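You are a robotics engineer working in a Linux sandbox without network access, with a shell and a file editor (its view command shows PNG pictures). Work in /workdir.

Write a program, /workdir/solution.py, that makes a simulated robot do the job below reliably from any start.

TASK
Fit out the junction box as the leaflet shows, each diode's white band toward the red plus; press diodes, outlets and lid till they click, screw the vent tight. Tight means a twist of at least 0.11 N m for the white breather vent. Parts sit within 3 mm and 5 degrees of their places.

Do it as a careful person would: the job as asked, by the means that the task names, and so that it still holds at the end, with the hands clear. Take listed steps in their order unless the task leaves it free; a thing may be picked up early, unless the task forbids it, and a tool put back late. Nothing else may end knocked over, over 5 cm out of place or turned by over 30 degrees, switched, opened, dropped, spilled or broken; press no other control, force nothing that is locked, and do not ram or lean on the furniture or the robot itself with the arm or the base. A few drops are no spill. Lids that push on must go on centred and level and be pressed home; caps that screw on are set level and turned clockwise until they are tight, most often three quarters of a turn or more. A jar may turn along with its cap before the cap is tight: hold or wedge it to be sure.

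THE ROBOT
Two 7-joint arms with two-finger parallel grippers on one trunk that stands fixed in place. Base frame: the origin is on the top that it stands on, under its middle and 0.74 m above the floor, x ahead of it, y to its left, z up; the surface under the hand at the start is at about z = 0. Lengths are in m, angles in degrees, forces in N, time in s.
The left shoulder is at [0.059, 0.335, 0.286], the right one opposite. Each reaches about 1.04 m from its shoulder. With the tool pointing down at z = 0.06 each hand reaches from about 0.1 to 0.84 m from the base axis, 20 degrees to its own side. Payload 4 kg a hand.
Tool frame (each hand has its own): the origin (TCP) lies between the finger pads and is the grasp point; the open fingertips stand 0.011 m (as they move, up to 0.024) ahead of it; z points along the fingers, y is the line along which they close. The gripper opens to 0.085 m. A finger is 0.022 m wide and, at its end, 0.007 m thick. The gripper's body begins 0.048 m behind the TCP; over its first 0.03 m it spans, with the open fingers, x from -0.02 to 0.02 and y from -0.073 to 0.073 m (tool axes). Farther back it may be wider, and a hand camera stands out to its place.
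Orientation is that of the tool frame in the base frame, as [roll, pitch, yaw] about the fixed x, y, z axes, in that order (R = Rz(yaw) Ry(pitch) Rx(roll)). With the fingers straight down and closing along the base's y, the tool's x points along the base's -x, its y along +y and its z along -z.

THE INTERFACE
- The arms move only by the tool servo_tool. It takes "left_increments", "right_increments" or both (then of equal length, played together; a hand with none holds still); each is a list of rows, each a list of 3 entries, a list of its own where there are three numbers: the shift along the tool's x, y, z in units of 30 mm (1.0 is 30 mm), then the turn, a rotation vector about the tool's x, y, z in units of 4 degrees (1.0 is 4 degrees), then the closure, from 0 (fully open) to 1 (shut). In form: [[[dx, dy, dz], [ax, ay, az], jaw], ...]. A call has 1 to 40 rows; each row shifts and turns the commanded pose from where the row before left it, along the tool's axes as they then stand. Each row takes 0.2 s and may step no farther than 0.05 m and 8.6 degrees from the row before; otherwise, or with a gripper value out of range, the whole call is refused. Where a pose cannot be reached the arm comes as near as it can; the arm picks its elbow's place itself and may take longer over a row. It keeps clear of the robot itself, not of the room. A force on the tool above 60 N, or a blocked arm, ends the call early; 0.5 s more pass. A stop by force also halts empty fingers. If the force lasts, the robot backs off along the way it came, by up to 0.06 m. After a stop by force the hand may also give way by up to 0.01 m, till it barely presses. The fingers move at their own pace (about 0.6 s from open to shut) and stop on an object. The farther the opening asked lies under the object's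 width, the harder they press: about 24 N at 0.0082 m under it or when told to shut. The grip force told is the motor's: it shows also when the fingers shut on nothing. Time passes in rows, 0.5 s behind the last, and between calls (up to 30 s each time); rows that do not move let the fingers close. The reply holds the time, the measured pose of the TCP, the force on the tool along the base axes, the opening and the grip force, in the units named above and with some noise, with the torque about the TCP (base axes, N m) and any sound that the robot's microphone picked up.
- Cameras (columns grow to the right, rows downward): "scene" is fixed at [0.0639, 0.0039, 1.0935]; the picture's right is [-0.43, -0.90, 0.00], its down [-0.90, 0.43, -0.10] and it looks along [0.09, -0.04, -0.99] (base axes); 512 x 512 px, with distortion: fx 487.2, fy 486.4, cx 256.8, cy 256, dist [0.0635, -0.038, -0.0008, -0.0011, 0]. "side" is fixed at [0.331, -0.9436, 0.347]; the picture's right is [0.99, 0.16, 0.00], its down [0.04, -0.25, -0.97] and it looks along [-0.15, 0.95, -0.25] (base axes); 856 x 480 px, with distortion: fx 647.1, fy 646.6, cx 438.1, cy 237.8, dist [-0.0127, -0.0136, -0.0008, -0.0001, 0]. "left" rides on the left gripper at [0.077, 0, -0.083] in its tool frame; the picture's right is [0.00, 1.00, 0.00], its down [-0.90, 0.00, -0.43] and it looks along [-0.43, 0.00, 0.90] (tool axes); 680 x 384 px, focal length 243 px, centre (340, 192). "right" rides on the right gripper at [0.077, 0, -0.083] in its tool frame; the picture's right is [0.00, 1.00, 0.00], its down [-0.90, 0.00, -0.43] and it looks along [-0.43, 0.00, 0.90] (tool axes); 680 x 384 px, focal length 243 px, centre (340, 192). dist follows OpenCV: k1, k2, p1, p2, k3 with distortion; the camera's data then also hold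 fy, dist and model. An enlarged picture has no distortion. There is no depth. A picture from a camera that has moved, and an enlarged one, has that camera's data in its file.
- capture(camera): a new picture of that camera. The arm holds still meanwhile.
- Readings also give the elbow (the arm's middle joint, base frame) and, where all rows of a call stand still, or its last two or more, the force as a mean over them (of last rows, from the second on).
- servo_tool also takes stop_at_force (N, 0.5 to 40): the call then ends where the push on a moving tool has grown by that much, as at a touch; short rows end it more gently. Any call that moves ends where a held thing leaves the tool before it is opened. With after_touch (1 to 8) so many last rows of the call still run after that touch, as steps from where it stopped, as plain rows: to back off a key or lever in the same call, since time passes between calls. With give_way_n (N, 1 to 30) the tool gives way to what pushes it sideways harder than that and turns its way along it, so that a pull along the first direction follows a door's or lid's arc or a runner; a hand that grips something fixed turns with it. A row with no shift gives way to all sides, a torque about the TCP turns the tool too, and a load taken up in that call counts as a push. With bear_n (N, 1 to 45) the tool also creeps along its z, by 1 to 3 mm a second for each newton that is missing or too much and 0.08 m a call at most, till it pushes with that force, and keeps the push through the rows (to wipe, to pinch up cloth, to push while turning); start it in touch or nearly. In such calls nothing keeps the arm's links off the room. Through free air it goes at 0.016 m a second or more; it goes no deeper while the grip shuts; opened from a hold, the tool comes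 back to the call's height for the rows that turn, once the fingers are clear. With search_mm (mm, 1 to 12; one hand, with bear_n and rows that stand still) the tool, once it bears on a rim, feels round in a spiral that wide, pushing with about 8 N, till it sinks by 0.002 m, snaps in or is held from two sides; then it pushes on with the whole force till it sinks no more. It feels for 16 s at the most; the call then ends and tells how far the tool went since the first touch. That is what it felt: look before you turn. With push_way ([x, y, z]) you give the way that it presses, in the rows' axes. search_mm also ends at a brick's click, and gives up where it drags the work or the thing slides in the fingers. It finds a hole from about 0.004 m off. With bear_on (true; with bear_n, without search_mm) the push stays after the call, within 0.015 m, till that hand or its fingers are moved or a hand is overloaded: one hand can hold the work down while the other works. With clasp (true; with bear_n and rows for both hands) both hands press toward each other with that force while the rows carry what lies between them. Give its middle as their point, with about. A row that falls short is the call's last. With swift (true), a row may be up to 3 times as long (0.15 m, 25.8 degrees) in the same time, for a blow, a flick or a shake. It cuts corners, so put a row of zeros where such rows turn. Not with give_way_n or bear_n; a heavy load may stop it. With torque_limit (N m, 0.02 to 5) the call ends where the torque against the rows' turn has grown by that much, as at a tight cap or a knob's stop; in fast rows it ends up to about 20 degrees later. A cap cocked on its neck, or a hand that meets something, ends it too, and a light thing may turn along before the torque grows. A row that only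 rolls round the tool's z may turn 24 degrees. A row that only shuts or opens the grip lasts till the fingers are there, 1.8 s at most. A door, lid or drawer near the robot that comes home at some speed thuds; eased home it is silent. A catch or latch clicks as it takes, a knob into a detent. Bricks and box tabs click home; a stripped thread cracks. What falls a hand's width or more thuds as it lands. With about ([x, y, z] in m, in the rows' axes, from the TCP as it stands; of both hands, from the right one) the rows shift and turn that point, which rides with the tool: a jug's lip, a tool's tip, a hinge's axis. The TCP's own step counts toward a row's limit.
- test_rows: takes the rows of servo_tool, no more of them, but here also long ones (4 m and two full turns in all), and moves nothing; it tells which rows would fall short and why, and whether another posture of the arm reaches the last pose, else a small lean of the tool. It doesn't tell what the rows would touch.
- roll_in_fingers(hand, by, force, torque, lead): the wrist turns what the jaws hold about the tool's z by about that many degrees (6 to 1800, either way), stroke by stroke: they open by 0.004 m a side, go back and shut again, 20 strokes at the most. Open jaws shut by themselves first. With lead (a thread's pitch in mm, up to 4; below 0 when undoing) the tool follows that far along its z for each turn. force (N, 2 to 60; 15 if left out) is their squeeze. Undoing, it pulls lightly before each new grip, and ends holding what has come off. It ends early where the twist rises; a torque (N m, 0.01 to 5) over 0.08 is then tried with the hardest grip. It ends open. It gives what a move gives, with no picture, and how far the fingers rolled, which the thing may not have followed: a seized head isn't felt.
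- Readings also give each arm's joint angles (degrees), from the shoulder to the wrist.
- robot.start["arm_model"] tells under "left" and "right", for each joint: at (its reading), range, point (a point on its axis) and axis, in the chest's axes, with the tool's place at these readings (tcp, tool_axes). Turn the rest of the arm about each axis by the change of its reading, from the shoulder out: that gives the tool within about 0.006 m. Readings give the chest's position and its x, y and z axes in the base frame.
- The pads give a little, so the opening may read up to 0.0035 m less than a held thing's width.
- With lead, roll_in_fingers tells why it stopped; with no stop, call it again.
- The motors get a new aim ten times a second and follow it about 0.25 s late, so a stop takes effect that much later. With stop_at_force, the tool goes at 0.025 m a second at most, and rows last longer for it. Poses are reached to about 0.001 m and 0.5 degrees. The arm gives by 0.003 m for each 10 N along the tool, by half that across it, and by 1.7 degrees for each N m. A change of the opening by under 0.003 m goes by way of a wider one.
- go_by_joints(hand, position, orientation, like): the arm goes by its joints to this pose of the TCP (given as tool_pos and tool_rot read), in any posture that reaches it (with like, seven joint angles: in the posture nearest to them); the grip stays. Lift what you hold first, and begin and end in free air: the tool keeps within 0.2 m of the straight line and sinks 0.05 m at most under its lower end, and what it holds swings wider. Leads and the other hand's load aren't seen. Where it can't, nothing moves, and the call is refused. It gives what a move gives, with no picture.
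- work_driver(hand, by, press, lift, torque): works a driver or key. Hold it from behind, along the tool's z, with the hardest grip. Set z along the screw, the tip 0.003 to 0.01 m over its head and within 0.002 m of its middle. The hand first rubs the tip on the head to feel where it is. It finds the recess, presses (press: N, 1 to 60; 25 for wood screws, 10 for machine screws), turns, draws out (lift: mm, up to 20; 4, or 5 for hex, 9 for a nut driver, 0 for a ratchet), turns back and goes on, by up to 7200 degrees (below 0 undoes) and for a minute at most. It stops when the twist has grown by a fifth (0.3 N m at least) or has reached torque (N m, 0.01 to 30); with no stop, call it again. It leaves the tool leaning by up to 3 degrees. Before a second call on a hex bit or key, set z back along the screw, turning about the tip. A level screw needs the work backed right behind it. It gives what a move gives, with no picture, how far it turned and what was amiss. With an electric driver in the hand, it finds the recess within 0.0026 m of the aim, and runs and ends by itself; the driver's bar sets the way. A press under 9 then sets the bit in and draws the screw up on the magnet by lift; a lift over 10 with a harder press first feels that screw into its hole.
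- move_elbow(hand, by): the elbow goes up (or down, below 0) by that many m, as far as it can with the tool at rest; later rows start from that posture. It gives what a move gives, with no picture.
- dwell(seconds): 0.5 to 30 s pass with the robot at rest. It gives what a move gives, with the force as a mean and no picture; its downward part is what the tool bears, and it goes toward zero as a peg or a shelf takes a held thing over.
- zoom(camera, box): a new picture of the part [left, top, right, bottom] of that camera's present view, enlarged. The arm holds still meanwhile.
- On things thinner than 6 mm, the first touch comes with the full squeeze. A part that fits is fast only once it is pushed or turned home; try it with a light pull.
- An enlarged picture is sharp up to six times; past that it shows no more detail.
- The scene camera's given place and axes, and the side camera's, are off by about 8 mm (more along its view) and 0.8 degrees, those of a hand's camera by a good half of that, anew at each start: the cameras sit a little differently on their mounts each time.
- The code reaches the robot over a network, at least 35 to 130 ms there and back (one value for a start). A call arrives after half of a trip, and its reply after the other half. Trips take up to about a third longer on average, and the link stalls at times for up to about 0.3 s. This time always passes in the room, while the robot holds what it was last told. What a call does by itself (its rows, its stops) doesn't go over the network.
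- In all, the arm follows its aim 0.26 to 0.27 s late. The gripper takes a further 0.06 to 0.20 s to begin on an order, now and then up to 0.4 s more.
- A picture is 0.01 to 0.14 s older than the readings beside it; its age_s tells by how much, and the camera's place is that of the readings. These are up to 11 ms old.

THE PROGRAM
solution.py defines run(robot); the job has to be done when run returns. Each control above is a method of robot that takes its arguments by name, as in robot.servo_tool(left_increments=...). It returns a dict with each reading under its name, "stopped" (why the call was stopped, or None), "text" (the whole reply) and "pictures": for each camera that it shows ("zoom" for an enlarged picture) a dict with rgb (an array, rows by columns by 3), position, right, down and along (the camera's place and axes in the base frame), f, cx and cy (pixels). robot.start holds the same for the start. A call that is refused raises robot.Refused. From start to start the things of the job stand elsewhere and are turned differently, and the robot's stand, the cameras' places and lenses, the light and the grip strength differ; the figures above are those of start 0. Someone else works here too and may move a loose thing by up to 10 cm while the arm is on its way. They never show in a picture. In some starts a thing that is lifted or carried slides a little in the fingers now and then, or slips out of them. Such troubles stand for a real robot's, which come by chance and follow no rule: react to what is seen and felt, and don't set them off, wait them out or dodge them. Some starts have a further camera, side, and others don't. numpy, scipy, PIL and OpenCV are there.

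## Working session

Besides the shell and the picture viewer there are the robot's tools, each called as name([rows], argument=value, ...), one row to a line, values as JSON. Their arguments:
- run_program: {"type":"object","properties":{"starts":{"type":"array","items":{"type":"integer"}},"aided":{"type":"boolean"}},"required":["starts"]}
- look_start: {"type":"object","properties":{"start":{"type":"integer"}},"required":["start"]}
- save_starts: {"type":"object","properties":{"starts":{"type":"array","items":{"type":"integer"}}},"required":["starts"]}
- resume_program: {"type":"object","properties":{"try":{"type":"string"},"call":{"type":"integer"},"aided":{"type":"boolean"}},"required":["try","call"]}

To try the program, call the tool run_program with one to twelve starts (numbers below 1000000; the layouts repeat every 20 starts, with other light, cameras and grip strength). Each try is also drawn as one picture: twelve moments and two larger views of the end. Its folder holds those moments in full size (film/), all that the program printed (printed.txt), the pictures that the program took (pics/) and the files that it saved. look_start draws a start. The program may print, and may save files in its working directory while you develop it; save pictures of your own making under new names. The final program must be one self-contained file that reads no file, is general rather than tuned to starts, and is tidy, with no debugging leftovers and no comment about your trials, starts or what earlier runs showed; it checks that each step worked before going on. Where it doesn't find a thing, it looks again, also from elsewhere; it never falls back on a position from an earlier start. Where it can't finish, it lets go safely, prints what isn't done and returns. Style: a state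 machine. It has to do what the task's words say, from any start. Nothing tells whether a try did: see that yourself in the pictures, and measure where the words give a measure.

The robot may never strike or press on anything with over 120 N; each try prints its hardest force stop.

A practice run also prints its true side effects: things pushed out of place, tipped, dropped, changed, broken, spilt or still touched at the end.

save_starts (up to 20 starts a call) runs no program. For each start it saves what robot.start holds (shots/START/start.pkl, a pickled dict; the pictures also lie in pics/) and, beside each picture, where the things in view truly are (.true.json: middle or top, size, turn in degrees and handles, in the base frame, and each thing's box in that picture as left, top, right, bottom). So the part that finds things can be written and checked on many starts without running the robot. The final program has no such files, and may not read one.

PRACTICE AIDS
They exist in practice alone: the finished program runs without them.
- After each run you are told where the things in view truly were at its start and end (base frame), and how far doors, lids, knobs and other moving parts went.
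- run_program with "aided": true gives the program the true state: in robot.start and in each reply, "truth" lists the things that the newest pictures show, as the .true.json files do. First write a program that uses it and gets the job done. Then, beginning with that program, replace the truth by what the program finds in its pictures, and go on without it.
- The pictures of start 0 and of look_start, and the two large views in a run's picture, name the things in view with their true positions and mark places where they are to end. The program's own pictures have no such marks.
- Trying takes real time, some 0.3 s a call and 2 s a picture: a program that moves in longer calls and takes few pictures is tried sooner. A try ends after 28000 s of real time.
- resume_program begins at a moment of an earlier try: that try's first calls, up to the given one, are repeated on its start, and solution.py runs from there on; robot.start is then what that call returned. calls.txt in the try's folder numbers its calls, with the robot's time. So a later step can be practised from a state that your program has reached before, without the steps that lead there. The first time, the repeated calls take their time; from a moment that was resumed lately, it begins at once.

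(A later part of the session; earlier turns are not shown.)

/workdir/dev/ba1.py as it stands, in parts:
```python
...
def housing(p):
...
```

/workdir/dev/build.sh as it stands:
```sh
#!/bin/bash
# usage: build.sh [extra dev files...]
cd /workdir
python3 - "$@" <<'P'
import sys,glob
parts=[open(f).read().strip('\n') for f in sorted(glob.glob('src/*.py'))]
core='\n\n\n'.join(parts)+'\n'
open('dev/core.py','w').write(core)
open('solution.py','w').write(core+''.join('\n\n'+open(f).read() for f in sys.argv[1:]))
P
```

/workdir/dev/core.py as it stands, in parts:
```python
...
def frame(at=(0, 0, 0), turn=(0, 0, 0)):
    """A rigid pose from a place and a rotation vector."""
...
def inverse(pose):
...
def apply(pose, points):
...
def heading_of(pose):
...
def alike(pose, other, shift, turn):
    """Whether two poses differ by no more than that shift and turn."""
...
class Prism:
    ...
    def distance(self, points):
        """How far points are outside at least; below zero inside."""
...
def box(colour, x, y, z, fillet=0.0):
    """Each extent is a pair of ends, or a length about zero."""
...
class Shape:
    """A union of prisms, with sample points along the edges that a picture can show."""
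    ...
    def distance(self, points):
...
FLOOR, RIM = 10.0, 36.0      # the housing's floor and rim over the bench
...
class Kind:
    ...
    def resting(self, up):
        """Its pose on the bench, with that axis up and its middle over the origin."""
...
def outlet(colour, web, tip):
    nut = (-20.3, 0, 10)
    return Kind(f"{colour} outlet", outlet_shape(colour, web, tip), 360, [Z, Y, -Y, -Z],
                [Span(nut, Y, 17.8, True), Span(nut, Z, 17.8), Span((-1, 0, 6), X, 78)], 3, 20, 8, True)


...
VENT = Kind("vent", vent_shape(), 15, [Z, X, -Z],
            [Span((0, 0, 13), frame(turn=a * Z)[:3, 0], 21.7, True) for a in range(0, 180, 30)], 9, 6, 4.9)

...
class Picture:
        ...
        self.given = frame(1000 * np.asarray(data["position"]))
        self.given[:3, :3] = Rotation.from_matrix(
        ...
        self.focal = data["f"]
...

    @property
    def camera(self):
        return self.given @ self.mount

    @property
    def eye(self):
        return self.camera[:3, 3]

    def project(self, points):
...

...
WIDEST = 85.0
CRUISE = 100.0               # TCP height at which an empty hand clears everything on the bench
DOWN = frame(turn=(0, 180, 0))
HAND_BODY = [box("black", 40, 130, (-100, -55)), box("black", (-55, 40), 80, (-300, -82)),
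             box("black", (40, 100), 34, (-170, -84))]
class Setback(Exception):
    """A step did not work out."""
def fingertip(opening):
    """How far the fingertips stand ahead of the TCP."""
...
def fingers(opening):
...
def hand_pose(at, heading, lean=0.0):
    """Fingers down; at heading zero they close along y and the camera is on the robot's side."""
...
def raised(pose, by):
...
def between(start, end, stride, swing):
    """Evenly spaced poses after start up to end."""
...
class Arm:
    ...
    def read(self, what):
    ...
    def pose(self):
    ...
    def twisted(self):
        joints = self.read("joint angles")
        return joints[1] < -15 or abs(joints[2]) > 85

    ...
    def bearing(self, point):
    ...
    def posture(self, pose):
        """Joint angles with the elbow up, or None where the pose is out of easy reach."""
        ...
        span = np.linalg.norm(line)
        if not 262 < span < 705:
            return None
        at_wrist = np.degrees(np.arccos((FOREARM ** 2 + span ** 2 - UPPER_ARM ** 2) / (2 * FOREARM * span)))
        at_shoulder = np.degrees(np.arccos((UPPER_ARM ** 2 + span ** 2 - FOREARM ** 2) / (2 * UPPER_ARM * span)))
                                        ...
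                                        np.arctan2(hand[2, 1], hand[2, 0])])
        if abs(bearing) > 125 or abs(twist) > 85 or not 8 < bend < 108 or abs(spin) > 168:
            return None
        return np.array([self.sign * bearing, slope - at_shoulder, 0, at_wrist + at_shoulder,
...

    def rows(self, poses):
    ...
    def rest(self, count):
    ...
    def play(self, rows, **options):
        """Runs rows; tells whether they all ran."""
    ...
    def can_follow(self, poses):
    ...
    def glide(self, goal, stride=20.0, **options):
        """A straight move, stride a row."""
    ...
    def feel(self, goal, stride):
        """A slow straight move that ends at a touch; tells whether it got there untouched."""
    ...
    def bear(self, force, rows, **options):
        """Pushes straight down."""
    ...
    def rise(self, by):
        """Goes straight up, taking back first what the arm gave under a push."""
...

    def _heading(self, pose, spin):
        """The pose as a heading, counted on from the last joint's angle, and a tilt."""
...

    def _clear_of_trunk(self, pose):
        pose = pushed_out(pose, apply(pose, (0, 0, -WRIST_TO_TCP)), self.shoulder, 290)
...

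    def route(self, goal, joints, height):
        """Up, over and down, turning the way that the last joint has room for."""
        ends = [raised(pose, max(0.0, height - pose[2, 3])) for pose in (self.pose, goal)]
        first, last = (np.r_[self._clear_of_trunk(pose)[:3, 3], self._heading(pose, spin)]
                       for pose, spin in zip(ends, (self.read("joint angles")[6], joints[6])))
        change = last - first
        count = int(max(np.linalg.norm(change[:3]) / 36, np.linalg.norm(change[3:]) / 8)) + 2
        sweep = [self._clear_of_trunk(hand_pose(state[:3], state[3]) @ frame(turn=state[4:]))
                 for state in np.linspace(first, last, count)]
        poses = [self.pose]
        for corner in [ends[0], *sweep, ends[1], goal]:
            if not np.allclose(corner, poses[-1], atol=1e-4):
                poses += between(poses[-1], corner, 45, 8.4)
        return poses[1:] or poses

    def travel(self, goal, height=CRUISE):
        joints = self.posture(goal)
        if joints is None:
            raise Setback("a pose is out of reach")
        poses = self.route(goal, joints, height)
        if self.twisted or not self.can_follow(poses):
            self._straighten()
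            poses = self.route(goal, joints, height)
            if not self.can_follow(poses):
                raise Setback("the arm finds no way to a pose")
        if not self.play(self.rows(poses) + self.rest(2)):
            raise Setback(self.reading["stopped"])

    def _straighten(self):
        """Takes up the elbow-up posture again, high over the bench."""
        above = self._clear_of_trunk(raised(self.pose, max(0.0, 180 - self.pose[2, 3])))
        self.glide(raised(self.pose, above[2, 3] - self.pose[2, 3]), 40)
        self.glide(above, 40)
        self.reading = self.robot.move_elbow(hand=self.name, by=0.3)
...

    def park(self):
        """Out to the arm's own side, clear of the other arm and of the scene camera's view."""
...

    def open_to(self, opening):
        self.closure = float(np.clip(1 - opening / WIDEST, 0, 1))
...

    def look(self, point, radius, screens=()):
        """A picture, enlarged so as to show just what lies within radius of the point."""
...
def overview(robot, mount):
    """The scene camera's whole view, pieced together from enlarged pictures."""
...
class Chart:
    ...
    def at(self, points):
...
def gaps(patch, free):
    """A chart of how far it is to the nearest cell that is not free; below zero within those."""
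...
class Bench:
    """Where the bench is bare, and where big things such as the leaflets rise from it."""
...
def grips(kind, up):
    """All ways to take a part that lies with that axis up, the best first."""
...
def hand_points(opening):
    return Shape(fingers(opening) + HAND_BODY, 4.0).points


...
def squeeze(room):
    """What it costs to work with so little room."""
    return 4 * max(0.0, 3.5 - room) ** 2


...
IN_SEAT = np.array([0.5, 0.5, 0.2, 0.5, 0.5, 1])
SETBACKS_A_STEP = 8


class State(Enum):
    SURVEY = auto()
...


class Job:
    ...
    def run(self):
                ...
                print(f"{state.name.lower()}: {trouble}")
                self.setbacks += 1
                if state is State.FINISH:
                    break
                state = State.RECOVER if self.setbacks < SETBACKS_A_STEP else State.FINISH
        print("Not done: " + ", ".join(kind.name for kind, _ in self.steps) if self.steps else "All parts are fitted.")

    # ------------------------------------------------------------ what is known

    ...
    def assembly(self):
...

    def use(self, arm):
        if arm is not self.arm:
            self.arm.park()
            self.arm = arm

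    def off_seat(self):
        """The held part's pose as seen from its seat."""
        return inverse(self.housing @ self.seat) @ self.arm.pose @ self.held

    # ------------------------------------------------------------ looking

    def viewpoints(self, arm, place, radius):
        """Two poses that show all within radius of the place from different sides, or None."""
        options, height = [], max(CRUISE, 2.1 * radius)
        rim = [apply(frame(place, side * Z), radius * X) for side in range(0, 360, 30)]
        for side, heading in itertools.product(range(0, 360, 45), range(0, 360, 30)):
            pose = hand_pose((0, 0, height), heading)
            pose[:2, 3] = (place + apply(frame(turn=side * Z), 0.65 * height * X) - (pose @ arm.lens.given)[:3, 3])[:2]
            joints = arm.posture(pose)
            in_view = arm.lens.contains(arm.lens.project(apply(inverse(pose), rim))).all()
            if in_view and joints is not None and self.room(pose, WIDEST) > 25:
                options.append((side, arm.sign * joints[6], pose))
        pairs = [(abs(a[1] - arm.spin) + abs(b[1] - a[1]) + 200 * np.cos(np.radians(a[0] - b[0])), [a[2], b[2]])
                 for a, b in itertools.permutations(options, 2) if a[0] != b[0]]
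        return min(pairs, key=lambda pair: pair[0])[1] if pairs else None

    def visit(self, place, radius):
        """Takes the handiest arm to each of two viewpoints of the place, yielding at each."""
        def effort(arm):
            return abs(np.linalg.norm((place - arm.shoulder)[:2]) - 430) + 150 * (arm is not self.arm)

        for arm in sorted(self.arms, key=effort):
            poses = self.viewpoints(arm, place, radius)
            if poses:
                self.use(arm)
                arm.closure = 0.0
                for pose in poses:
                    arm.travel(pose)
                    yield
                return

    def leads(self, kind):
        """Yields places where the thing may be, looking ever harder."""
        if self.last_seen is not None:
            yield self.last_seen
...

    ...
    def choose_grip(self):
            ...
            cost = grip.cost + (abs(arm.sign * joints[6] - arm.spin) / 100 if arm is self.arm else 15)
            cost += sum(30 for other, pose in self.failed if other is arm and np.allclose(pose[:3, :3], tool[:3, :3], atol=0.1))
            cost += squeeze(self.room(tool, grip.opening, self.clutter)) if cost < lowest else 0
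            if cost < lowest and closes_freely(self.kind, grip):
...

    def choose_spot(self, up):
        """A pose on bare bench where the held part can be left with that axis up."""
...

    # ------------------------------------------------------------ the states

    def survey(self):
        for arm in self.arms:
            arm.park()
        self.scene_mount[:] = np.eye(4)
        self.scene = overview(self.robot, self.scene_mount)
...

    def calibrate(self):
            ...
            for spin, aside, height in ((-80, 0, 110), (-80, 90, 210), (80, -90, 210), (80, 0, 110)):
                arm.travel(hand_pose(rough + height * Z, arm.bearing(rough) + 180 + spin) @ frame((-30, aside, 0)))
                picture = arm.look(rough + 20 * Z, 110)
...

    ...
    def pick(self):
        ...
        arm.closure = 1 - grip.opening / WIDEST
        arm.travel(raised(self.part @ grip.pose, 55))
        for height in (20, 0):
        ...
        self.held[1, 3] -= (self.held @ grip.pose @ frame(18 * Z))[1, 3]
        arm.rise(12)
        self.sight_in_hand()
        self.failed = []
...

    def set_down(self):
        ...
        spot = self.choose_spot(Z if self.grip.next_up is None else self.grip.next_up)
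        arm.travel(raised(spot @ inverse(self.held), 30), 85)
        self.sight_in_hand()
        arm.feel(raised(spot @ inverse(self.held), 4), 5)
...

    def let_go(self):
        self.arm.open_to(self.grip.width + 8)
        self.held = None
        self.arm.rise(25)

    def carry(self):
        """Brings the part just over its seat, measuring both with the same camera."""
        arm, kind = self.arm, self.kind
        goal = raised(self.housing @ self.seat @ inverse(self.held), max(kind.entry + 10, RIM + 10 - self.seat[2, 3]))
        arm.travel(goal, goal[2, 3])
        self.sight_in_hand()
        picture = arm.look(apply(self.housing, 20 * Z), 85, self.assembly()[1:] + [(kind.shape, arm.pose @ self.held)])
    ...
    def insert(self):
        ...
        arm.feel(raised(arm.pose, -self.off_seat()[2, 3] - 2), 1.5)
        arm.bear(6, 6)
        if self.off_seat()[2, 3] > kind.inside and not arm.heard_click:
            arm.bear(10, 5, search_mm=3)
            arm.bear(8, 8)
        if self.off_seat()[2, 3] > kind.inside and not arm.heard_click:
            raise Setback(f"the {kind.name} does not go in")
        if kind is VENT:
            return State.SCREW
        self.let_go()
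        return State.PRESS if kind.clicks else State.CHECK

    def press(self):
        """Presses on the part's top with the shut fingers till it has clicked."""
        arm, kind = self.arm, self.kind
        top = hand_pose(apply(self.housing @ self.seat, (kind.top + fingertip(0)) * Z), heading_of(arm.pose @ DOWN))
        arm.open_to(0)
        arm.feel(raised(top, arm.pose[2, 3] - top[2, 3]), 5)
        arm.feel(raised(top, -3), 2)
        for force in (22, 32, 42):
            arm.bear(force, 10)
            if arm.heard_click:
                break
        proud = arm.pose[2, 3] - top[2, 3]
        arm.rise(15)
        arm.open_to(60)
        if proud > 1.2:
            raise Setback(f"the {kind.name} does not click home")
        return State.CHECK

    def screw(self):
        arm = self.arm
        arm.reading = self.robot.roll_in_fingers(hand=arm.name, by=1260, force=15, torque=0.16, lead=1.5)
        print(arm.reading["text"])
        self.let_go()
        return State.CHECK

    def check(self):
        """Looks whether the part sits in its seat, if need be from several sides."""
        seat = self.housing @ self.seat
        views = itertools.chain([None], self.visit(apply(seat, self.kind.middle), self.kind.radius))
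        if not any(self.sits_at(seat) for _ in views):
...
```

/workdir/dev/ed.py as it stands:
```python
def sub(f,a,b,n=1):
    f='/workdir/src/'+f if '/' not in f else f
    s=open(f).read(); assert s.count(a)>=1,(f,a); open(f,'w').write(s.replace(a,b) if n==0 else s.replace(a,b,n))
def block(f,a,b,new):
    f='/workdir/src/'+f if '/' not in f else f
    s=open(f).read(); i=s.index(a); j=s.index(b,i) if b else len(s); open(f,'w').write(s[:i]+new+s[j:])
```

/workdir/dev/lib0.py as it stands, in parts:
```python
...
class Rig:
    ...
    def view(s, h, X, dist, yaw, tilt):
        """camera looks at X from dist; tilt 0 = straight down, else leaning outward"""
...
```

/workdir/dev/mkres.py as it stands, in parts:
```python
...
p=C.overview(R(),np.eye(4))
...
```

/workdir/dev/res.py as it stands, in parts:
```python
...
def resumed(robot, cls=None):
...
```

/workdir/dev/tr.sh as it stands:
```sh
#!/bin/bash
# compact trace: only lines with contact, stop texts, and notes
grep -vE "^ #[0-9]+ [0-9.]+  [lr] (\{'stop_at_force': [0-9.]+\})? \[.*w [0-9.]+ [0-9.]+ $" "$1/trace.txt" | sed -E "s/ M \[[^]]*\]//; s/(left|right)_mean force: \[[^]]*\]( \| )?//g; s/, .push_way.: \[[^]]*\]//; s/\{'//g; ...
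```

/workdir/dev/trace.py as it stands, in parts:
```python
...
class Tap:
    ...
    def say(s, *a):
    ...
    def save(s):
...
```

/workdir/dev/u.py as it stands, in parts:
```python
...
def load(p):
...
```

View /workdir/view/a.png

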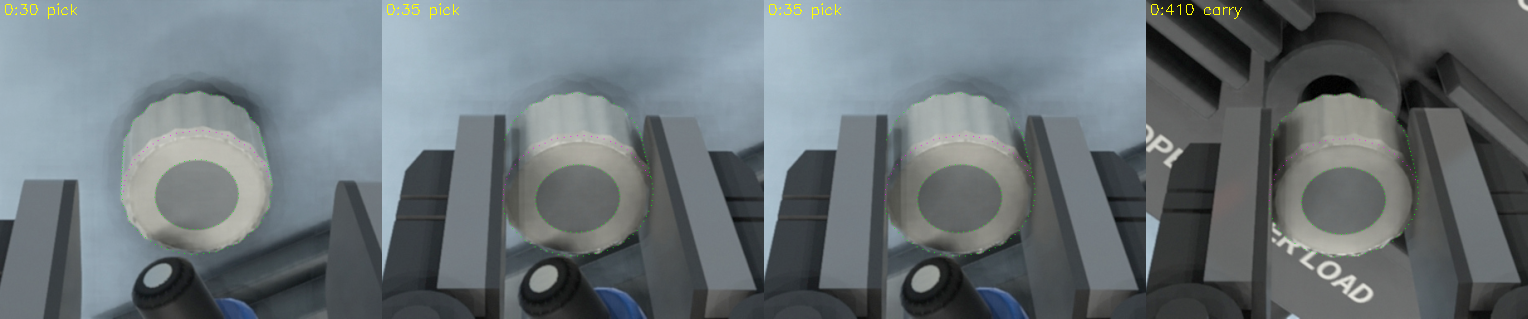

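```bash
cd /workdir; for s in 0 4 16; do dev/tr.sh runs/015_start$s 170 | awk '/INSERT vent/{f=1} /CHECK vent/{exit} f'; done; cd dev; python3 - <<'P'
import pickle
L=pickle.load(open('../runs/016_start0/log.pkl','rb'))
for d in L: print(d['n'],[(t['name'][:6],t['foot_top_z'],t['tilt']) for t in d['truth'] or [] if 'lid' in t['name'] or 'vent' in t['name']],end='; ')
for s in (4,5,16):
    L=pickle.load(open(f'../runs/015_start{s}/log.pkl','rb'))
    print('\n',s,[t for d in L[::-1] for t in d['truth'] or [] if 'lid' in t['name']][0])
P
```

```text
== INSERT vent call 415 cpu 78
 #416 583.6  r saf: 4} [379.2 -78.7 84.3] F [0.6 -0.4 0.2] w 21.2 23.5 stopped in row 5 : TOUCH
 #417 585.5  r bear_n: 6} [379.2 -78.7 84.3] F [-2.6 -1.0 6.7] w 21.2 24.0 
   off [-0.19 -0.22 5.13 0.01 -0.22 0.38]
 #418 594.3  r bear_n: 10 search_mm: 3} [378.8 -80.5 84.1] F [0.1 0.5 0.7] w 21.2 24.0 the right tool went since the first touch: [-0.0004 -0.0016 -0.0003] | stopped in r
 #419 596.6  r bear_n: 8} [378.9 -80.4 84.0] F [-1.2 -1.2 7.4] w 21.2 24.5 
   off [0.63 0.15 4.81 0.39 1.31 -0.12]
== SCREW vent call 419 cpu 78
 #420 658.8 roll_in_fingers r by: 1260 force: 15 torque: 0.16 lead: 1.5} [378.8 -79.6 81.3] F [0.0 0.0 -0.4] w 32.0 0.1 fingers rolled: 940.0 | strokes: 6
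 #421 660.4  r  [378.8 -79.6 81.3] F [-0.7 -0.1 0.0] w 29.5 0.0 
== INSERT vent call 402 cpu 68
 #403 570.9  r saf: 4} [377.2 -79.4 85.5] F [0.4 -0.5 0.5] w 21.3 25.1 stopped in row 3 : TOUCH
 #404 572.8  r bear_n: 6} [377.8 -78.9 83.2] F [1.0 -0.4 2.1] w 21.3 24.1 
   off [-0.48 -0.2 3.94 0.18 -0.09 -0.24]
== SCREW vent call 404 cpu 68
 #405 635.2 roll_in_fingers r by: 1260 force: 15 torque: 0.16 lead: 1.5} [377.9 -79.9 78.9] F [1.3 -0.1 -0.8] w 32.0 0.0 fingers rolled: 950.0 | strokes: 6
 #406 636.8  r  [377.9 -79.8 78.9] F [0.3 0.0 0.1] w 29.6 0.1 
== INSERT vent call 392 cpu 66
 #393 575.9  r saf: 4} [326.9 -130.6 83.7] F [0.1 -0.3 0.5] w 21.6 39.6 stopped in row 7 : TOUCH
 #394 577.8  r bear_n: 6} [326.9 -130.5 83.7] F [0.2 -1.0 5.8] w 21.6 40.0 
   off [0.75 -0.51 4.82 -0.27 0.01 -0.28]
== SCREW vent call 394 cpu 66
 #395 640.1 roll_in_fingers r by: 1260 force: 15 torque: 0.16 lead: 1.5} [327.7 -130.9 81.6] F [-0.2 0.2 -0.1] w 32.0 0.1 fingers rolled: 940.0 | strokes: 6
 #396 641.6  r  [327.7 -130.9 81.6] F [-0.5 1.1 -0.1] w 29.5 0.1 
9 [('finned', [0.031, 0.053], 0), ('white ', [0.0, 0.019], 0)]; 12 [('finned', [0.031, 0.053], 0), ('white ', [0.0, 0.019], 0)]; 15 [('finned', [0.031, 0.053], 0), ('white ', [0.0, 0.019], 0)]; 19 [('finned', [0.031, 0.053], 0), ('white ', [0.0, 0.019], 0)]; 22 [('finned', [0.031, 0.053], 0), ('white ', [0.0, 0.019], 0)]; 25 [('finned', [0.031, 0.053], 0), ('white ', [0.0, 0.019], 0)]; 28 [('finned', [0.031, 0.053], 0), ('white ', [0.0, 0.019], 0)]; 30 [('finned', [0.031, 0.053], 0), ('white ', [0.0, 0.019], 0)]; 32 [('finned', [0.031, 0.053], 0), ('white ', [0.0, 0.019], 0)]; 35 [('finned', [0.031, 0.061], 4), ('white ', [0.012, 0.031], 1)]; 38 [('finned', [0.031, 0.061], 5), ('white ', [0.062, 0.081], 1)]; 39 [('finned', [0.031, 0.061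], 5), ('white ', [0.062, 0.081], 1)]; 51 [('finned', [0.031, 0.053], 0), ('white ', [0.046, 0.065], 0)]; 
 4 {'name': 'finned lid', 'centre': [0.378, -0.08, 0.041], 'size': [0.132, 0.1, 0.022], 'yaw': 89.0, 'tilt': 0, 'foot_top_z': [0.03, 0.052]}

 5 {'name': 'finned lid', 'centre': [0.379, -0.08, 0.042], 'size': [0.132, 0.1, 0.022], 'yaw': 90.0, 'tilt': 0, 'foot_top_z': [0.031, 0.053]}

 16 {'name': 'finned lid', 'centre': [0.328, -0.13, 0.042], 'size': [0.132, 0.1, 0.022], 'yaw': -90.0, 'tilt': 0, 'foot_top_z': [0.031, 0.053]}
```

```bash
cd /workdir/dev; python3 - <<'P'
import pickle
L=pickle.load(open('../runs/016_start0/log.pkl','rb'))
for d in L:
    if d['n'] in (32,35,39,51): print(d['n'],[(t['name'][:6],t['foot_top_z'],t['tilt']) for t in d['truth'] or []])
P
```

```text
32 [('brass ', [0.01, 0.02], 0), ('brass ', [0.01, 0.02], 0), ('brass ', [0.01, 0.02], 0), ('brass ', [0.01, 0.02], 0), ('bypass', [0.013, 0.032], 0), ('bypass', [0.013, 0.032], 0), ('bypass', [0.013, 0.032], 0), ('red ca', [0.016, 0.036], 0), ('blue c', [0.016, 0.036], 0), ('finned', [0.031, 0.053], 0), ('white ', [0.0, 0.019], 0), ('juncti', [0.006, 0.036], 0), ('diode ', [0.0, 0.012], 0), ('roller', [0.0, 0.02], 0), ('new wh', [0.008, 0.034], 0), ('juncti', [0.0, 0.265], 0)]
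35 [('brass ', [0.012, 0.025], 4), ('brass ', [0.012, 0.025], 4), ('brass ', [0.012, 0.025], 4), ('brass ', [0.012, 0.025], 4), ('bypass', [0.016, 0.036], 4), ('bypass', [0.016, 0.036], 4), ('bypass', [0.016, 0.036], 4), ('red ca', [0.021, 0.046], 4), ('blue c', [0.021, 0.046], 4), ('finned', [0.031, 0.061], 4), ('white ', [0.012, 0.031], 1), ('juncti', [0.006, 0.044], 4), ('diode ', [0.0, 0.012], 0), ('roller', [0.0, 0.02], 0), ('new wh', [0.008, 0.034], 0), ('juncti', [0.0, 0.265], 0)]
39 [('brass ', [0.012, 0.025], 5), ('brass ', [0.012, 0.025], 5), ('brass ', [0.012, 0.025], 5), ('brass ', [0.012, 0.025], 5), ('bypass', [0.016, 0.036], 5), ('bypass', [0.016, 0.036], 5), ('bypass', [0.016, 0.036], 5), ('red ca', [0.021, 0.047], 5), ('blue c', [0.021, 0.047], 5), ('finned', [0.031, 0.061], 5), ('white ', [0.062, 0.081], 1), ('juncti', [0.006, 0.044], 5), ('diode ', [0.0, 0.012], 0), ('juncti', [0.0, 0.265], 0), ('roller', [0.0, 0.02], 0), ('new wh', [0.008, 0.034], 0)]
51 [('brass ', [0.01, 0.02], 0), ('brass ', [0.01, 0.02], 0), ('brass ', [0.01, 0.02], 0), ('brass ', [0.01, 0.02], 0), ('bypass', [0.013, 0.032], 0), ('bypass', [0.013, 0.032], 0), ('bypass', [0.013, 0.032], 0), ('red ca', [0.016, 0.036], 0), ('blue c', [0.016, 0.036], 0), ('finned', [0.031, 0.053], 0), ('white ', [0.046, 0.065], 0), ('juncti', [0.006, 0.036], 0), ('diode ', [0.0, 0.012], 0), ('juncti', [0.0, 0.265], 0), ('roller', [0.0, 0.02], 0), ('new wh', [0.008, 0.034], 0)]
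```

```bash
cd /workdir/dev; cat > e5.py <<'P'
def run(robot):
    R, job = resumed(robot); arm = job.arm; arm.closure = 1.0
    def tell(): print(round(arm.pose[2, 3],1), arm.read('ft_force'), arm.heard, [(t['name'][:3], t['foot_top_z'][0]) for t in R.capture(camera=arm.name)['truth'] if 'lid' in t['name'] or 'housing' in t['name']])
    for f in (32, 44): arm.bear(f, 10); tell()
    arm.rise(15); arm.open_to(36)
    arm.feel(raised(arm.pose, 68-arm.pose[2, 3]), 4); arm.open_to(0); tell()
    for i in range(3):
        arm.glide(raised(arm.pose, 1.7), 1); arm.play(arm.rest(5)); tell()
P
cd ..; dev/build.sh dev/trace.py dev/watch.py dev/res.py dev/e5.py
```

```text
(no output)
```

resume_program(try="015_start0", call=388, aided=true)

```text
start 0: the program ran to its end; ended at 576 s after 21 calls; force stops 0; side effects: jb lid is still touched; picture: runs/017_start0/film.png
truly, at the start (base frame, m): brass terminal block middle [0.181, -0.068, 0.005], turned 87.0 degrees; brass terminal block middle [0.493, 0.075, 0.005], turned 7.0 degrees; brass terminal block middle [0.157, 0.243, 0.005], turned 107.0 degrees; brass terminal block middle [0.498, -0.159, 0.005], turned -107.0 degrees; bypass diode middle [0.259, 0.055, 0.01], turned 89.0 degrees; bypass diode middle [0.512, -0.01, 0.01], turned 124.0 degrees; bypass diode middle [0.278, 0.215, 0.01], turned 79.0 degrees; red cable outlet middle [0.338, -0.26, 0.01], turned 92.0 degrees; blue cable outlet middle [0.08, -0.208, 0.01], turned 92.0 degrees; finned lid middle [0.456, -0.283, 0.011], turned 102.0 degrees; white breather vent middle [0.284, -0.109, 0.01], turned -91.0 degrees; scrap tray middle [0.428, 0.33, 0.015], turned -90.0 degrees; diode board middle [0.408, 0.11, 0.006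], turned -90.0 degrees; worn wheel middle [0.288, 0.34, 0.013], turned -90.0 degrees; roller leaflet middle [0.637, 0.48, 0.133], turned -90.0 degrees; junction box housing middle [0.378, -0.08, 0.021], turned -90.0 degrees
truly, at the end (base frame, m): red cable outlet middle [0.329, -0.04, 0.03], turned -90.0 degrees; blue cable outlet middle [0.329, -0.118, 0.03], turned -90.0 degrees; finned lid middle [0.379, -0.079, 0.047], turned 90.0 degrees; white breather vent middle [0.284, -0.109, 0.01], turned -91.0 degrees; junction box housing middle [0.378, -0.079, 0.025], turned -90.0 degrees; diode board middle [0.408, 0.11, 0.006], turned -90.0 degrees; junction box leaflet middle [0.637, -0.08, 0.133], turned -90.0 degrees; roller parts board middle [0.368, 0.62, 0.01], turned -90.0 degrees; new wheel middle [0.428, 0.62, 0.021], turned -90.0 degrees; worn wheel middle [0.288, 0.34, 0.013], turned -90.0 degrees; scrap tray middle [0.428, 0.33, 0.015], turned -90.0 degrees
77.1 [-6.7 -5.2 31.5]  [('fin', 0.031), ('jun', 0.006)]
77.1 [-8.9 -5.8 42.4]  [('fin', 0.031), ('jun', 0.006)]
68.0 [-1.1  0.1  0.9]  [('fin', 0.031), ('jun', 0.006)]
68.8 [-0.2 -1.4 -3.7]  [('fin', 0.032), ('jun', 0.007)]
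71.1 [-0.6 -0.4 -3.5]  [('fin', 0.034), ('jun', 0.009)]
72.2 [ 1.3 -3.2 -2. ]  [('fin', 0.035), ('jun', 0.01)]
```

```bash
cd /workdir/dev; python3 - <<'P'
from ed import *
f='40_arm.py'
sub(f,'''        if not 262 < span < 705:
            return None
''','''        other_arm = self.shoulder[:2] * (1, -1) + (50, 0)
        if not 262 < span < 705 or min(np.linalg.norm(p[:2] - other_arm) for p in (wrist, pose[:3, 3])) < 170:
            return None
''')
sub(f,'''        if abs(bearing) > 125 or abs(twist) > 85 or not 8 < bend < 108 or abs(spin) > 168:
''','''        least_bend = np.degrees(np.arccos(pose[:3, 2] @ line / span)) - at_wrist
        if abs(bearing) > 125 or abs(twist) > 85 or least_bend < 8 or bend > 108 or abs(spin) > 168:
''')
block(f,'    def route(self','    def _straighten','''    def route(self, goal, joints, height):
        """Up, over with the fingers straight down, and down, turning the way that the last joint has room for."""
        ends = [raised(pose, max(0.0, height - pose[2, 3])) for pose in (self.pose, goal)]
        first, last = (np.r_[pose[:3, 3], self._heading(pose, spin)]
                       for pose, spin in zip(ends, (self.read("joint angles"), joints)))
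        count = int(max(np.linalg.norm((last - first)[:3]) / 36, abs(last[3] - first[3]) / 8)) + 2
        sweep = [self._clear_of_trunk(hand_pose(state[:3], state[3])) for state in np.linspace(first, last, count)]
        poses = [self.pose]
        for corner in [ends[0], *sweep, ends[1], goal]:
            if not np.allclose(corner, poses[-1], atol=1e-4):
                poses += between(poses[-1], corner, 45, 8.4)
        return poses[1:] or poses

    def travel(self, goal, height, room):
        """Goes to the goal, at least that high and higher where room(pose) runs short on the way."""
        joints = self.posture(goal)
        if joints is None:
            raise Setback("a pose is out of reach")
        for straighten in (self.twisted, True):
            if straighten:
                self._straighten()
            wanted = min(20, room(self.pose) - 1, room(goal) - 1)
            for level in np.linspace(height, 330, 7):
                poses = self.route(goal, joints, level)
                if min(map(room, poses)) >= wanted:
                    break
            if self.can_follow(poses):
                if not self.play(self.rows(poses) + self.rest(2)):
                    raise Setback(self.reading["stopped"])
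                return
        raise Setback("the arm finds no way to a pose")

''')
block(f,'    def _heading(self','    def _clear_of_trunk','''    def _heading(self, pose, joints):
        """The pose's heading, with whole turns counted as the wrist's joints have them."""
        upright = Rotation.align_vectors([-Z], [pose[:3, 2]])[0].apply(pose[:3, 1])
        heading = np.degrees(np.arctan2(-upright[0], upright[1]))
        near = self.bearing(pose[:3, 3]) + 180 + self.sign * joints[6]
        return heading + 360 * round((near - heading) / 360)

''')
sub(f,"return joints[1] < -15 or abs(joints[2]) > 85","return joints[1] < -15 or abs(joints[2]) > 85 or joints[5] < 0")
block(f,'    def park(self','    def open_to','''    @property
    def berth(self):
        """A pose out on the arm's own side, clear of the other arm and of the scene camera's view."""
        place = np.r_[self.shoulder[:2] + (130, -self.sign * 320), 230]
        return hand_pose(place, self.bearing(place) + 180 + np.clip(self.spin, -110, 110))

''')

f='60_grip.py'
sub(f,"    return Shape(fingers(opening) + HAND_BODY, 4.0).points\n","    hand = Shape(fingers(opening) + HAND_BODY, 4.0)\n    return np.vstack([hand.points, hand.corners])\n")
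sub(f,"return 4 * max(0.0, 3.5 - room) ** 2","return 10 * max(0.0, 3.5 - room) ** 2")
sub('20_parts.py',"3, 20, 8, True)","3, 20, 14, True)")
sub('20_parts.py',"9, 6, 4.9)","9, 7, 5.5)")

f='70_job.py'
sub(f,"SETBACKS_A_STEP = 8","SETBACKS_A_STEP = 14")
block(f,'    def use(self, arm)','    # ------------------------------------------------------------ looking','''    def off_seat(self):
        """The held part's pose as seen from its seat."""
        return inverse(self.housing @ self.seat) @ self.arm.pose @ self.held

    def failures(self, arm, tool):
        """How often that arm has failed at poses much like this one."""
        return sum(alike(pose, tool, 60, 8) + 0.5 * alike(pose, tool, 60, 70) for other, pose in self.failed if other is arm)

    # ------------------------------------------------------------ moving

    def travel(self, goal, height=CRUISE):
        def room(tool):
            return self.bench.room(apply(tool, hand_points(WIDEST))).min() if self.bench else np.inf

        self.arm.travel(goal, height, room)

    def bring(self, pose):
        """Takes the held part to a pose, passing over the box."""
        top = max(apply(place, shape.corners)[:, 2].max() for shape, place in self.assembly())
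        self.travel(pose @ inverse(self.held), top + 10 + apply(self.held, self.kind.shape.corners)[:, 2].max())

    def park(self):
        if not alike(self.arm.pose, self.arm.berth, 20, 180):
            self.travel(self.arm.berth, 180)

    def use(self, arm):
        if arm is not self.arm:
            self.park()
            self.arm = arm

    def let_go(self):
        self.arm.open_to(self.grip.width + 8)
        self.held = None
        self.arm.rise(25)

''')
sub(f,'''    def let_go(self):
        self.arm.open_to(self.grip.width + 8)
        self.held = None
        self.arm.rise(25)

    def carry''','    def carry')
block(f,"        for arm in sorted(self.arms, key=effort):","    def leads(",'''        for arm in sorted(self.arms, key=effort):
            poses = self.viewpoints(arm, place, radius)
            if poses:
                self.use(arm)
                arm.closure = 0.0
                for pose in poses:
                    self.failed.append((arm, pose))
                    self.travel(pose)
                    self.failed.pop()
                    yield
                return

''')
sub(f,"if in_view and joints is not None and self.room(pose, WIDEST) > 25:","if in_view and joints is not None and not self.failures(arm, pose) and self.room(pose, WIDEST) > 25:")
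sub(f,'''                self.arm.park()
                self.scene, self.visited = overview(self.robot, self.scene_mount), []
''','''                self.park()
                self.scene, self.visited = overview(self.robot, self.scene_mount), []
                self.bench = Bench(self.scene, self.housing)
''')
sub(f,'''            cost += sum(30 for other, pose in self.failed if other is arm and np.allclose(pose[:3, :3], tool[:3, :3], atol=0.1))
''','''            cost += 20 * self.failures(arm, tool) + stretch(arm, tool[:3, 3]) / 10
''')
sub(f,"            return abs(np.linalg.norm((place - arm.shoulder)[:2]) - 430) + 150 * (arm is not self.arm)","            return stretch(arm, place) + 100 * (arm is not self.arm)")
sub(f,"class State(Enum):",'''def stretch(arm, place):
    """How far a place is from where the arm works best."""
    return abs(np.linalg.norm((place - arm.shoulder)[:2]) - 430)


class State(Enum):''')
block(f,"    def choose_spot(self","    # ------------------------------------------------------------ the states",'''    def suits(self, arm, tool, opening):
        """Whether the arm can work at that pose over bare bench."""
        return (arm.posture(tool) is not None and arm.posture(raised(tool, 70)) is not None
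                and not self.failures(arm, tool) and self.room(tool, opening, self.bench.gaps) > 3.5)

    def choose_spot(self, up):
        """A pose on bare bench where the held part can be left with that axis up, and be taken again."""
        arm, kind = self.arm, self.kind
        places = np.array(list(itertools.product(range(160, 460, 15), range(-330, 331, 15), [0])), float)
        costs = [np.linalg.norm(place - arm.pose[:3, 3]) / 10 + stretch(arm, place) / 5 for place in places]
        costs -= np.minimum(self.bench.gaps.at(places), kind.radius + 40)
        next_grips = [grip for grip in grips(kind, up) if grip.cost == 0]
        for place in places[np.argsort(costs)]:
            options = []
            for heading in range(0, 360, 15):
                spot = frame(place, heading * Z) @ kind.resting(up)
                tool = spot @ inverse(self.held)
                if (self.bench.gaps.at(apply(spot, kind.shape.corners)).min() > 6
                        and self.suits(arm, tool, self.grip.opening)
                        and any(self.suits(taker, spot @ grip.pose, grip.opening)
                                for taker in self.arms for grip in next_grips)):
                    joints = arm.posture(tool)
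                    options.append((abs(arm.sign * joints[6] - arm.spin) + abs(joints[4]), heading, spot))
            if options:
                return min(options)[2]
        raise Setback("there is no room to set the part down")

    def way_out(self):
        """The least level shift after which the part can be lifted without catching on the box."""
        column = np.vstack([apply(raised(self.part, lift), self.kind.shape.points[::3]) for lift in range(2, 40, 6)])

        def cost(shift):
            return np.linalg.norm(shift) + squeeze(min(shape.distance(apply(inverse(pose), column + shift)).min()
                                                       for shape, pose in self.assembly()))

        shifts = [-length * self.housing[:3, 0] for length in range(0, 30, 3)]
        return min(shifts, key=cost)

''')
sub(f,'''        for arm in self.arms:
            arm.park()
''','''        for self.arm in self.arms:
            self.park()
''')
sub(f,"                arm.travel(hand_pose(rough","                self.travel(hand_pose(rough")
sub(f,"        arm.travel(raised(self.part @ grip.pose, 55))","        self.travel(raised(self.part @ grip.pose, 55))")
sub(f,'''        arm.rise(12)
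''','''        shift = self.way_out()
        if shift.any():
            arm.feel(frame(shift + 1.5 * Z) @ arm.pose, 3)
        arm.rise(12)
''')
sub(f,'''        arm.travel(raised(spot @ inverse(self.held), 30), 85)
''','''        self.setbacks += 1
        self.failed.append((arm, spot @ inverse(self.held)))
        self.bring(raised(spot, 30))
        self.failed.pop()
''')
sub(f,'''        goal = raised(self.housing @ self.seat @ inverse(self.held), max(kind.entry + 10, RIM + 10 - self.seat[2, 3]))
        arm.travel(goal, goal[2, 3])
''','''        self.bring(raised(self.housing @ self.seat, max(kind.entry + 10, RIM + 10 - self.seat[2, 3])))
''')
block(f,"        arm.bear(6, 6)\n","    def check(self)",'''        arm.bear(6, 6)
        for force in (10, 12, 14):
            if arm.heard_click or self.off_seat()[2, 3] < min(kind.inside, 5.5):
                break
            arm.bear(force, 5, search_mm=3)
            arm.bear(force - 2, 8)
        if self.off_seat()[2, 3] > kind.inside and not arm.heard_click:
            raise Setback(f"the {kind.name} does not go in")
        if kind is VENT:
            return State.SCREW
        self.let_go()
        return State.PRESS if kind.clicks and not arm.heard_click else State.CHECK

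    def press(self):
        """Presses on the part's top with the shut fingers till it clicks."""
        arm, kind = self.arm, self.kind
        top = hand_pose(apply(self.housing @ self.seat, (kind.top + fingertip(0)) * Z), heading_of(arm.pose @ DOWN))
        arm.open_to(0)
        arm.feel(raised(top, arm.pose[2, 3] - top[2, 3]), 5)
        arm.feel(raised(top, -3), 2)
        for force in (22, 32, 42):
            arm.bear(force, 10)
            if arm.heard_click:
                break
        arm.rise(15)
        arm.open_to(60)
        if not arm.heard_click:
            raise Setback(f"the {kind.name} does not click")
        return State.CHECK

    def screw(self):
        """Turns the vent clockwise till its twist has risen."""
        arm = self.arm
        for _ in range(3):
            arm.reading = self.robot.roll_in_fingers(hand=arm.name, by=900, force=15, torque=TIGHT, lead=THREAD)
            if arm.reading["stopped"]:
                break
        reason = arm.reading["stopped"] or "the twist does not rise"
        self.let_go()
        if "rose to the torque" not in reason:
            raise Setback(f"the vent is not tight: {reason}")
        return State.CHECK

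''')
sub(f,"SETBACKS_A_STEP = 14","TIGHT, THREAD = 0.16, 1.5    # the twist asked of the vent in N m, and its thread's pitch\nSETBACKS_A_STEP = 14")
sub(f,"        self.arm.park()\n        return State.DONE","        self.park()\n        return State.DONE")
sub(f,'''                state = State.RECOVER if self.setbacks < SETBACKS_A_STEP else State.FINISH
''','''                state = State.RECOVER
            if self.setbacks >= SETBACKS_A_STEP and state in (State.RECOVER, State.FIND):
                state = State.FINISH
''')
P
cd ..; dev/build.sh; cd dev; grep -n "\.park()\|arm.travel" core.py; python3 mkres.py 015_start18 240
cat > e6.py <<'P'
class J(Job):
    n = 0
    def let_go(self):
        R = self.robot; arm = self.arm; p = arm.pose @ self.held
        def tell(w):
            arm.look(apply(p, self.kind.middle), 30)
            R.say('   TRUTH', w, [(t['centre'], t['tilt'], t['foot_top_z']) for t in R.truth if 'bypass' in t['name'] and np.linalg.norm(np.array(t['centre'])*1000-p[:3, 3]) < 40], 'belief', p[:3, 3], p[2, :3]*57.3, 'F', arm.read('ft_force'))
        tell('held'); arm.open_to(self.grip.width + 8); tell('open'); self.held = None; arm.rise(25); tell('up')
    def carry(self):
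        self.n += 1
        if self.n > 3: return State.DONE
        self.arm.glide(self.arm.pose @ frame(turn=(25, 0, 0))); self.arm.open_to(50); self.held = None; self.arm.rise(30); self.setbacks = 0
        return State.FIND
def run(robot):
    R, job = resumed(robot, J)
    try: job.run()
    finally: R.save()
P
cd ..; dev/build.sh dev/trace.py dev/watch.py dev/res.py dev/e6.py; python3 -c "import solution"
```

```text
1023:        self.arm.travel(goal, height, room)
1036:            self.park()
1084:                self.park()
1207:            self.park()
1371:        self.park()
state 240 set_down 6
261809
```

resume_program(try="015_start18", call=240, aided=true)

```text
start 18: the program ran to its end; ended at 765 s after 324 calls; force stops 0; side effects: jb diode1 is still touched; picture: runs/018_start18/film.png
truly, at the start (base frame, m): brass terminal block middle [0.222, -0.068, 0.005], turned 116.0 degrees; brass terminal block middle [0.291, -0.048, 0.005], turned -85.0 degrees; brass terminal block middle [0.241, 0.026, 0.005], turned -32.0 degrees; brass terminal block middle [0.319, 0.089, 0.005], turned -140.0 degrees; bypass diode middle [0.515, 0.086, 0.01], turned -28.0 degrees; bypass diode middle [0.295, -0.205, 0.007], turned 38.0 degrees; bypass diode middle [0.298, 0.187, 0.01], turned -18.0 degrees; red cable outlet middle [0.144, -0.246, 0.01], turned 132.0 degrees; blue cable outlet middle [0.256, -0.133, 0.01], turned 105.0 degrees; finned lid middle [0.42, -0.397, 0.011], turned 85.0 degrees; white breather vent middle [0.498, -0.089, 0.01], turned 46.0 degrees; junction box housing middle [0.378, -0.18, 0.021], turned -90.0 degrees; junction box leaflet middle [0.637, -0.18, 0.133], turned -90.0 degrees; scrap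 tray middle [0.428, 0.23, 0.015], turned -90.0 degrees; diode board middle [0.408, 0.01, 0.006], turned -90.0 degrees; worn wheel middle [0.288, 0.24, 0.013], turned -90.0 degrees
truly, at the end (base frame, m): brass terminal block middle [0.384, -0.192, 0.015], turned 90.0 degrees; brass terminal block middle [0.384, -0.14, 0.015], turned -90.0 degrees; brass terminal block middle [0.384, -0.166, 0.015], turned -90.0 degrees; brass terminal block middle [0.385, -0.218, 0.015], turned 90.0 degrees; bypass diode middle [0.384, -0.179, 0.023], turned -90.0 degrees; bypass diode middle [0.236, 0.06, 0.021], turned -15.0 degrees; bypass diode middle [0.384, -0.153, 0.023], turned -90.0 degrees; red cable outlet middle [0.144, -0.246, 0.01], turned 132.0 degrees; blue cable outlet middle [0.256, -0.133, 0.01], turned 105.0 degrees; finned lid middle [0.42, -0.397, 0.011], turned 85.0 degrees; white breather vent middle [0.498, -0.089, 0.01], turned 46.0 degrees; diode board middle [0.408, 0.01, 0.006], turned -90.0 degrees; worn wheel middle [0.288, 0.24, 0.013], turned -90.0 degrees; scrap tray middle [0.428, 0.23, 0.015], turned -90.0 degrees; junction box housing middle [0.378, -0.18, 0.021], turned -90.0 degrees; roller parts board middle [0.368, 0.52, 0.01], turned -90.0 degrees
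pick: the fingers meet something beside the diode
Not done: diode, red outlet, blue outlet, lid, vent
real 428 s
```

```bash
cd /workdir; dev/tr.sh runs/018_start18 190 | grep -E "TRUTH|grip |SETBACK|TOUCH|short|elbow" | sed -E 's/stopped in row//' | cut -c1-150
```

```text
 #5 343.1  r saf: 4} [286.7 21.4 26.4] F [-0.4 1.1 1.4] w 22.8 24.1  10 : TOUCH
   TRUTH held [([0.308 0.015 0.01] 1 [0.0 0.02])] belief [308.71 14.61 -1.39] [0.06 0.06 57.3] F [-0.4 1.1 1.4]
   TRUTH open [([0.309 0.015 0.01] 0 [0.0 0.019])] belief [308.71 14.61 -1.39] [0.06 0.06 57.3] F [0.0 0.5 -0.7]
   TRUTH up [([0.309 0.015 0.01] 0 [0.0 0.019])] belief [308.71 14.61 -1.39] [0.06 0.06 57.3] F [-0.2 -0.1 0.2]
   grip right 14 26 0.0 None
   grip right 23 35 50.0 [-1.0 -0.0 -0.0]
 #50 399.7  r saf: 4} [305.6 17.5 24.5] F [-0.2 -0.3 -0.1] w 22.6 23.7  7 : TOUCH
   TRUTH held [([0.31 0.015 0.008] 93 [0.0 0.015])] belief [318.85 10.12 6.72] [-57.3 0.12 -0.17] F [-0.2 -0.3 -0.1]
   TRUTH open [([0.309 0.015 0.007] 90 [0.0 0.014])] belief [318.85 10.12 6.72] [-57.3 0.12 -0.17] F [0.1 0.1 -0.2]
   TRUTH up [([0.309 0.015 0.007] 90 [0.0 0.014])] belief [318.85 10.12 6.72] [-57.3 0.12 -0.17] F [-0.4 0.0 -0.3]
   grip right 23 35 6.25 [-0.0 -0.0 1.0]
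 #76 433.0  r saf: 4} [211.3 86.0 23.8] F [-0.3 0.5 0.1] w 23.2 23.6  9 : TOUCH
   TRUTH held [([0.191 0.074 0.01] 1 [0.0 0.02])] belief [190.54 74.4 -0.65] [0.4 -0.0 57.3] F [-0.3 0.5 0.1]
   TRUTH open [([0.191 0.074 0.01] 0 [0.0 0.019])] belief [190.54 74.4 -0.65] [0.4 -0.0 57.3] F [-0.1 -0.1 1.3]
   TRUTH up [([0.191 0.074 0.01] 0 [0.0 0.019])] belief [190.54 74.4 -0.65] [0.4 -0.0 57.3] F [0.1 0.3 0.3]
   grip right 14 26 0.0 None
   grip right 14 26 0.0 [-0.0 -1.0 -0.0]
 #164 567.0  r saf: 4} [204.6 69.7 26.0] F [0.5 -0.1 1.4] w 13.8 23.3  8 : TOUCH
   TRUTH held [([0.219 0.061 0.012] 93 [0.0 0.024])] belief [211.55 65.52 11.14] [0.0 -57.3 0.37] F [0.5 -0.1 1.4]
   TRUTH open [([0.219 0.061 0.012] 90 [0.0 0.023])] belief [211.55 65.52 11.14] [0.0 -57.3 0.37] F [-0.6 -0.6 0.0]
   TRUTH up [([0.219 0.061 0.012] 90 [0.0 0.023])] belief [211.55 65.52 11.14] [0.0 -57.3 0.37] F [0.8 0.5 -0.5]
   grip right 14 26 0.0 [0.0 0.0 1.0]
 #190 604.0  r saf: 4} [239.0 73.4 27.6] F [-0.3 -0.8 0.0] w 14.2 23.7  7 : TOUCH
   TRUTH held [([0.236 0.06 0.01] 1 [0.0 0.019])] belief [235.1 59.68 0.31] [-0.29 0.51 57.3] F [-0.3 -0.8 0.0]
   TRUTH open [([0.236 0.06 0.01] 0 [0.0 0.019])] belief [235.1 59.68 0.31] [-0.29 0.51 57.3] F [0.3 0.1 0.1]
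   TRUTH up [([0.236 0.06 0.01] 0 [0.0 0.019])] belief [235.1 59.68 0.31] [-0.29 0.51 57.3] F [0.2 -0.6 1.3]
   grip right 14 26 0.0 None
   grip right 19 31 50.0 [-1.0 -0.0 -0.0]
 #235 656.4  r saf: 4} [219.9 59.7 24.8] F [-0.7 -1.1 0.9] w 18.8 24.7  8 : TOUCH
   TRUTH held [([0.22 0.06 0.007] 91 [0.0 0.015])] belief [228.42 55.04 7.17] [-57.3 -0.02 0.13] F [-0.7 -1.1 0.9]
   TRUTH open [([0.22 0.06 0.007] 90 [0.0 0.014])] belief [228.42 55.04 7.17] [-57.3 -0.02 0.13] F [0.2 -0.7 0.0]
   TRUTH up [([0.22 0.06 0.007] 90 [0.0 0.014])] belief [228.42 55.04 7.17] [-57.3 -0.02 0.13] F [-0.7 0.2 0.2]
!! SETBACK the fingers meet something beside the diode
   grip right 23 35 0.0 [0.0 0.0 1.0]
   grip right 23 35 0.0 [-0.0 -0.0 1.0]
 #274 709.2  r saf: 4} [237.1 69.5 25.2] F [-0.8 0.5 1.7] w 22.8 23.2  11 : TOUCH
   TRUTH held [([0.22 0.06 0.01] 1 [0.0 0.019])] belief [219.72 59.96 -0.85] [0.39 -0.01 57.3] F [-0.8 0.5 1.7]
   TRUTH open [([0.234 0.068 0.007] 90 [0.0 0.014])] belief [219.72 59.96 -0.85] [0.39 -0.01 57.3] F [-0.2 0.0 -0.1]
   TRUTH up [([0.234 0.068 0.007] 90 [0.0 0.014])] belief [219.72 59.96 -0.85] [0.39 -0.01 57.3] F [-0.7 0.0 -0.1]
   grip right 23 35 0.0 [0.0 0.0 1.0]
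 #300 743.1  r saf: 4} [239.7 80.2 26.8] F [0.4 0.3 1.5] w 23.3 23.6  8 : TOUCH
   TRUTH held [([0.235 0.062 0.01] 1 [0.0 0.019])] belief [235.03 60.97 0.25] [-0.07 0.12 57.3] F [0.4 0.3 1.5]
   TRUTH open [([0.236 0.061 0.01] 0 [0.0 0.019])] belief [235.03 60.97 0.25] [-0.07 0.12 57.3] F [0.3 0.1 -0.3]
   TRUTH up [([0.236 0.061 0.01] 0 [0.0 0.019])] belief [235.03 60.97 0.25] [-0.07 0.12 57.3] F [-0.3 -1.1 -0.3]
   grip right 14 26 0.0 None
```

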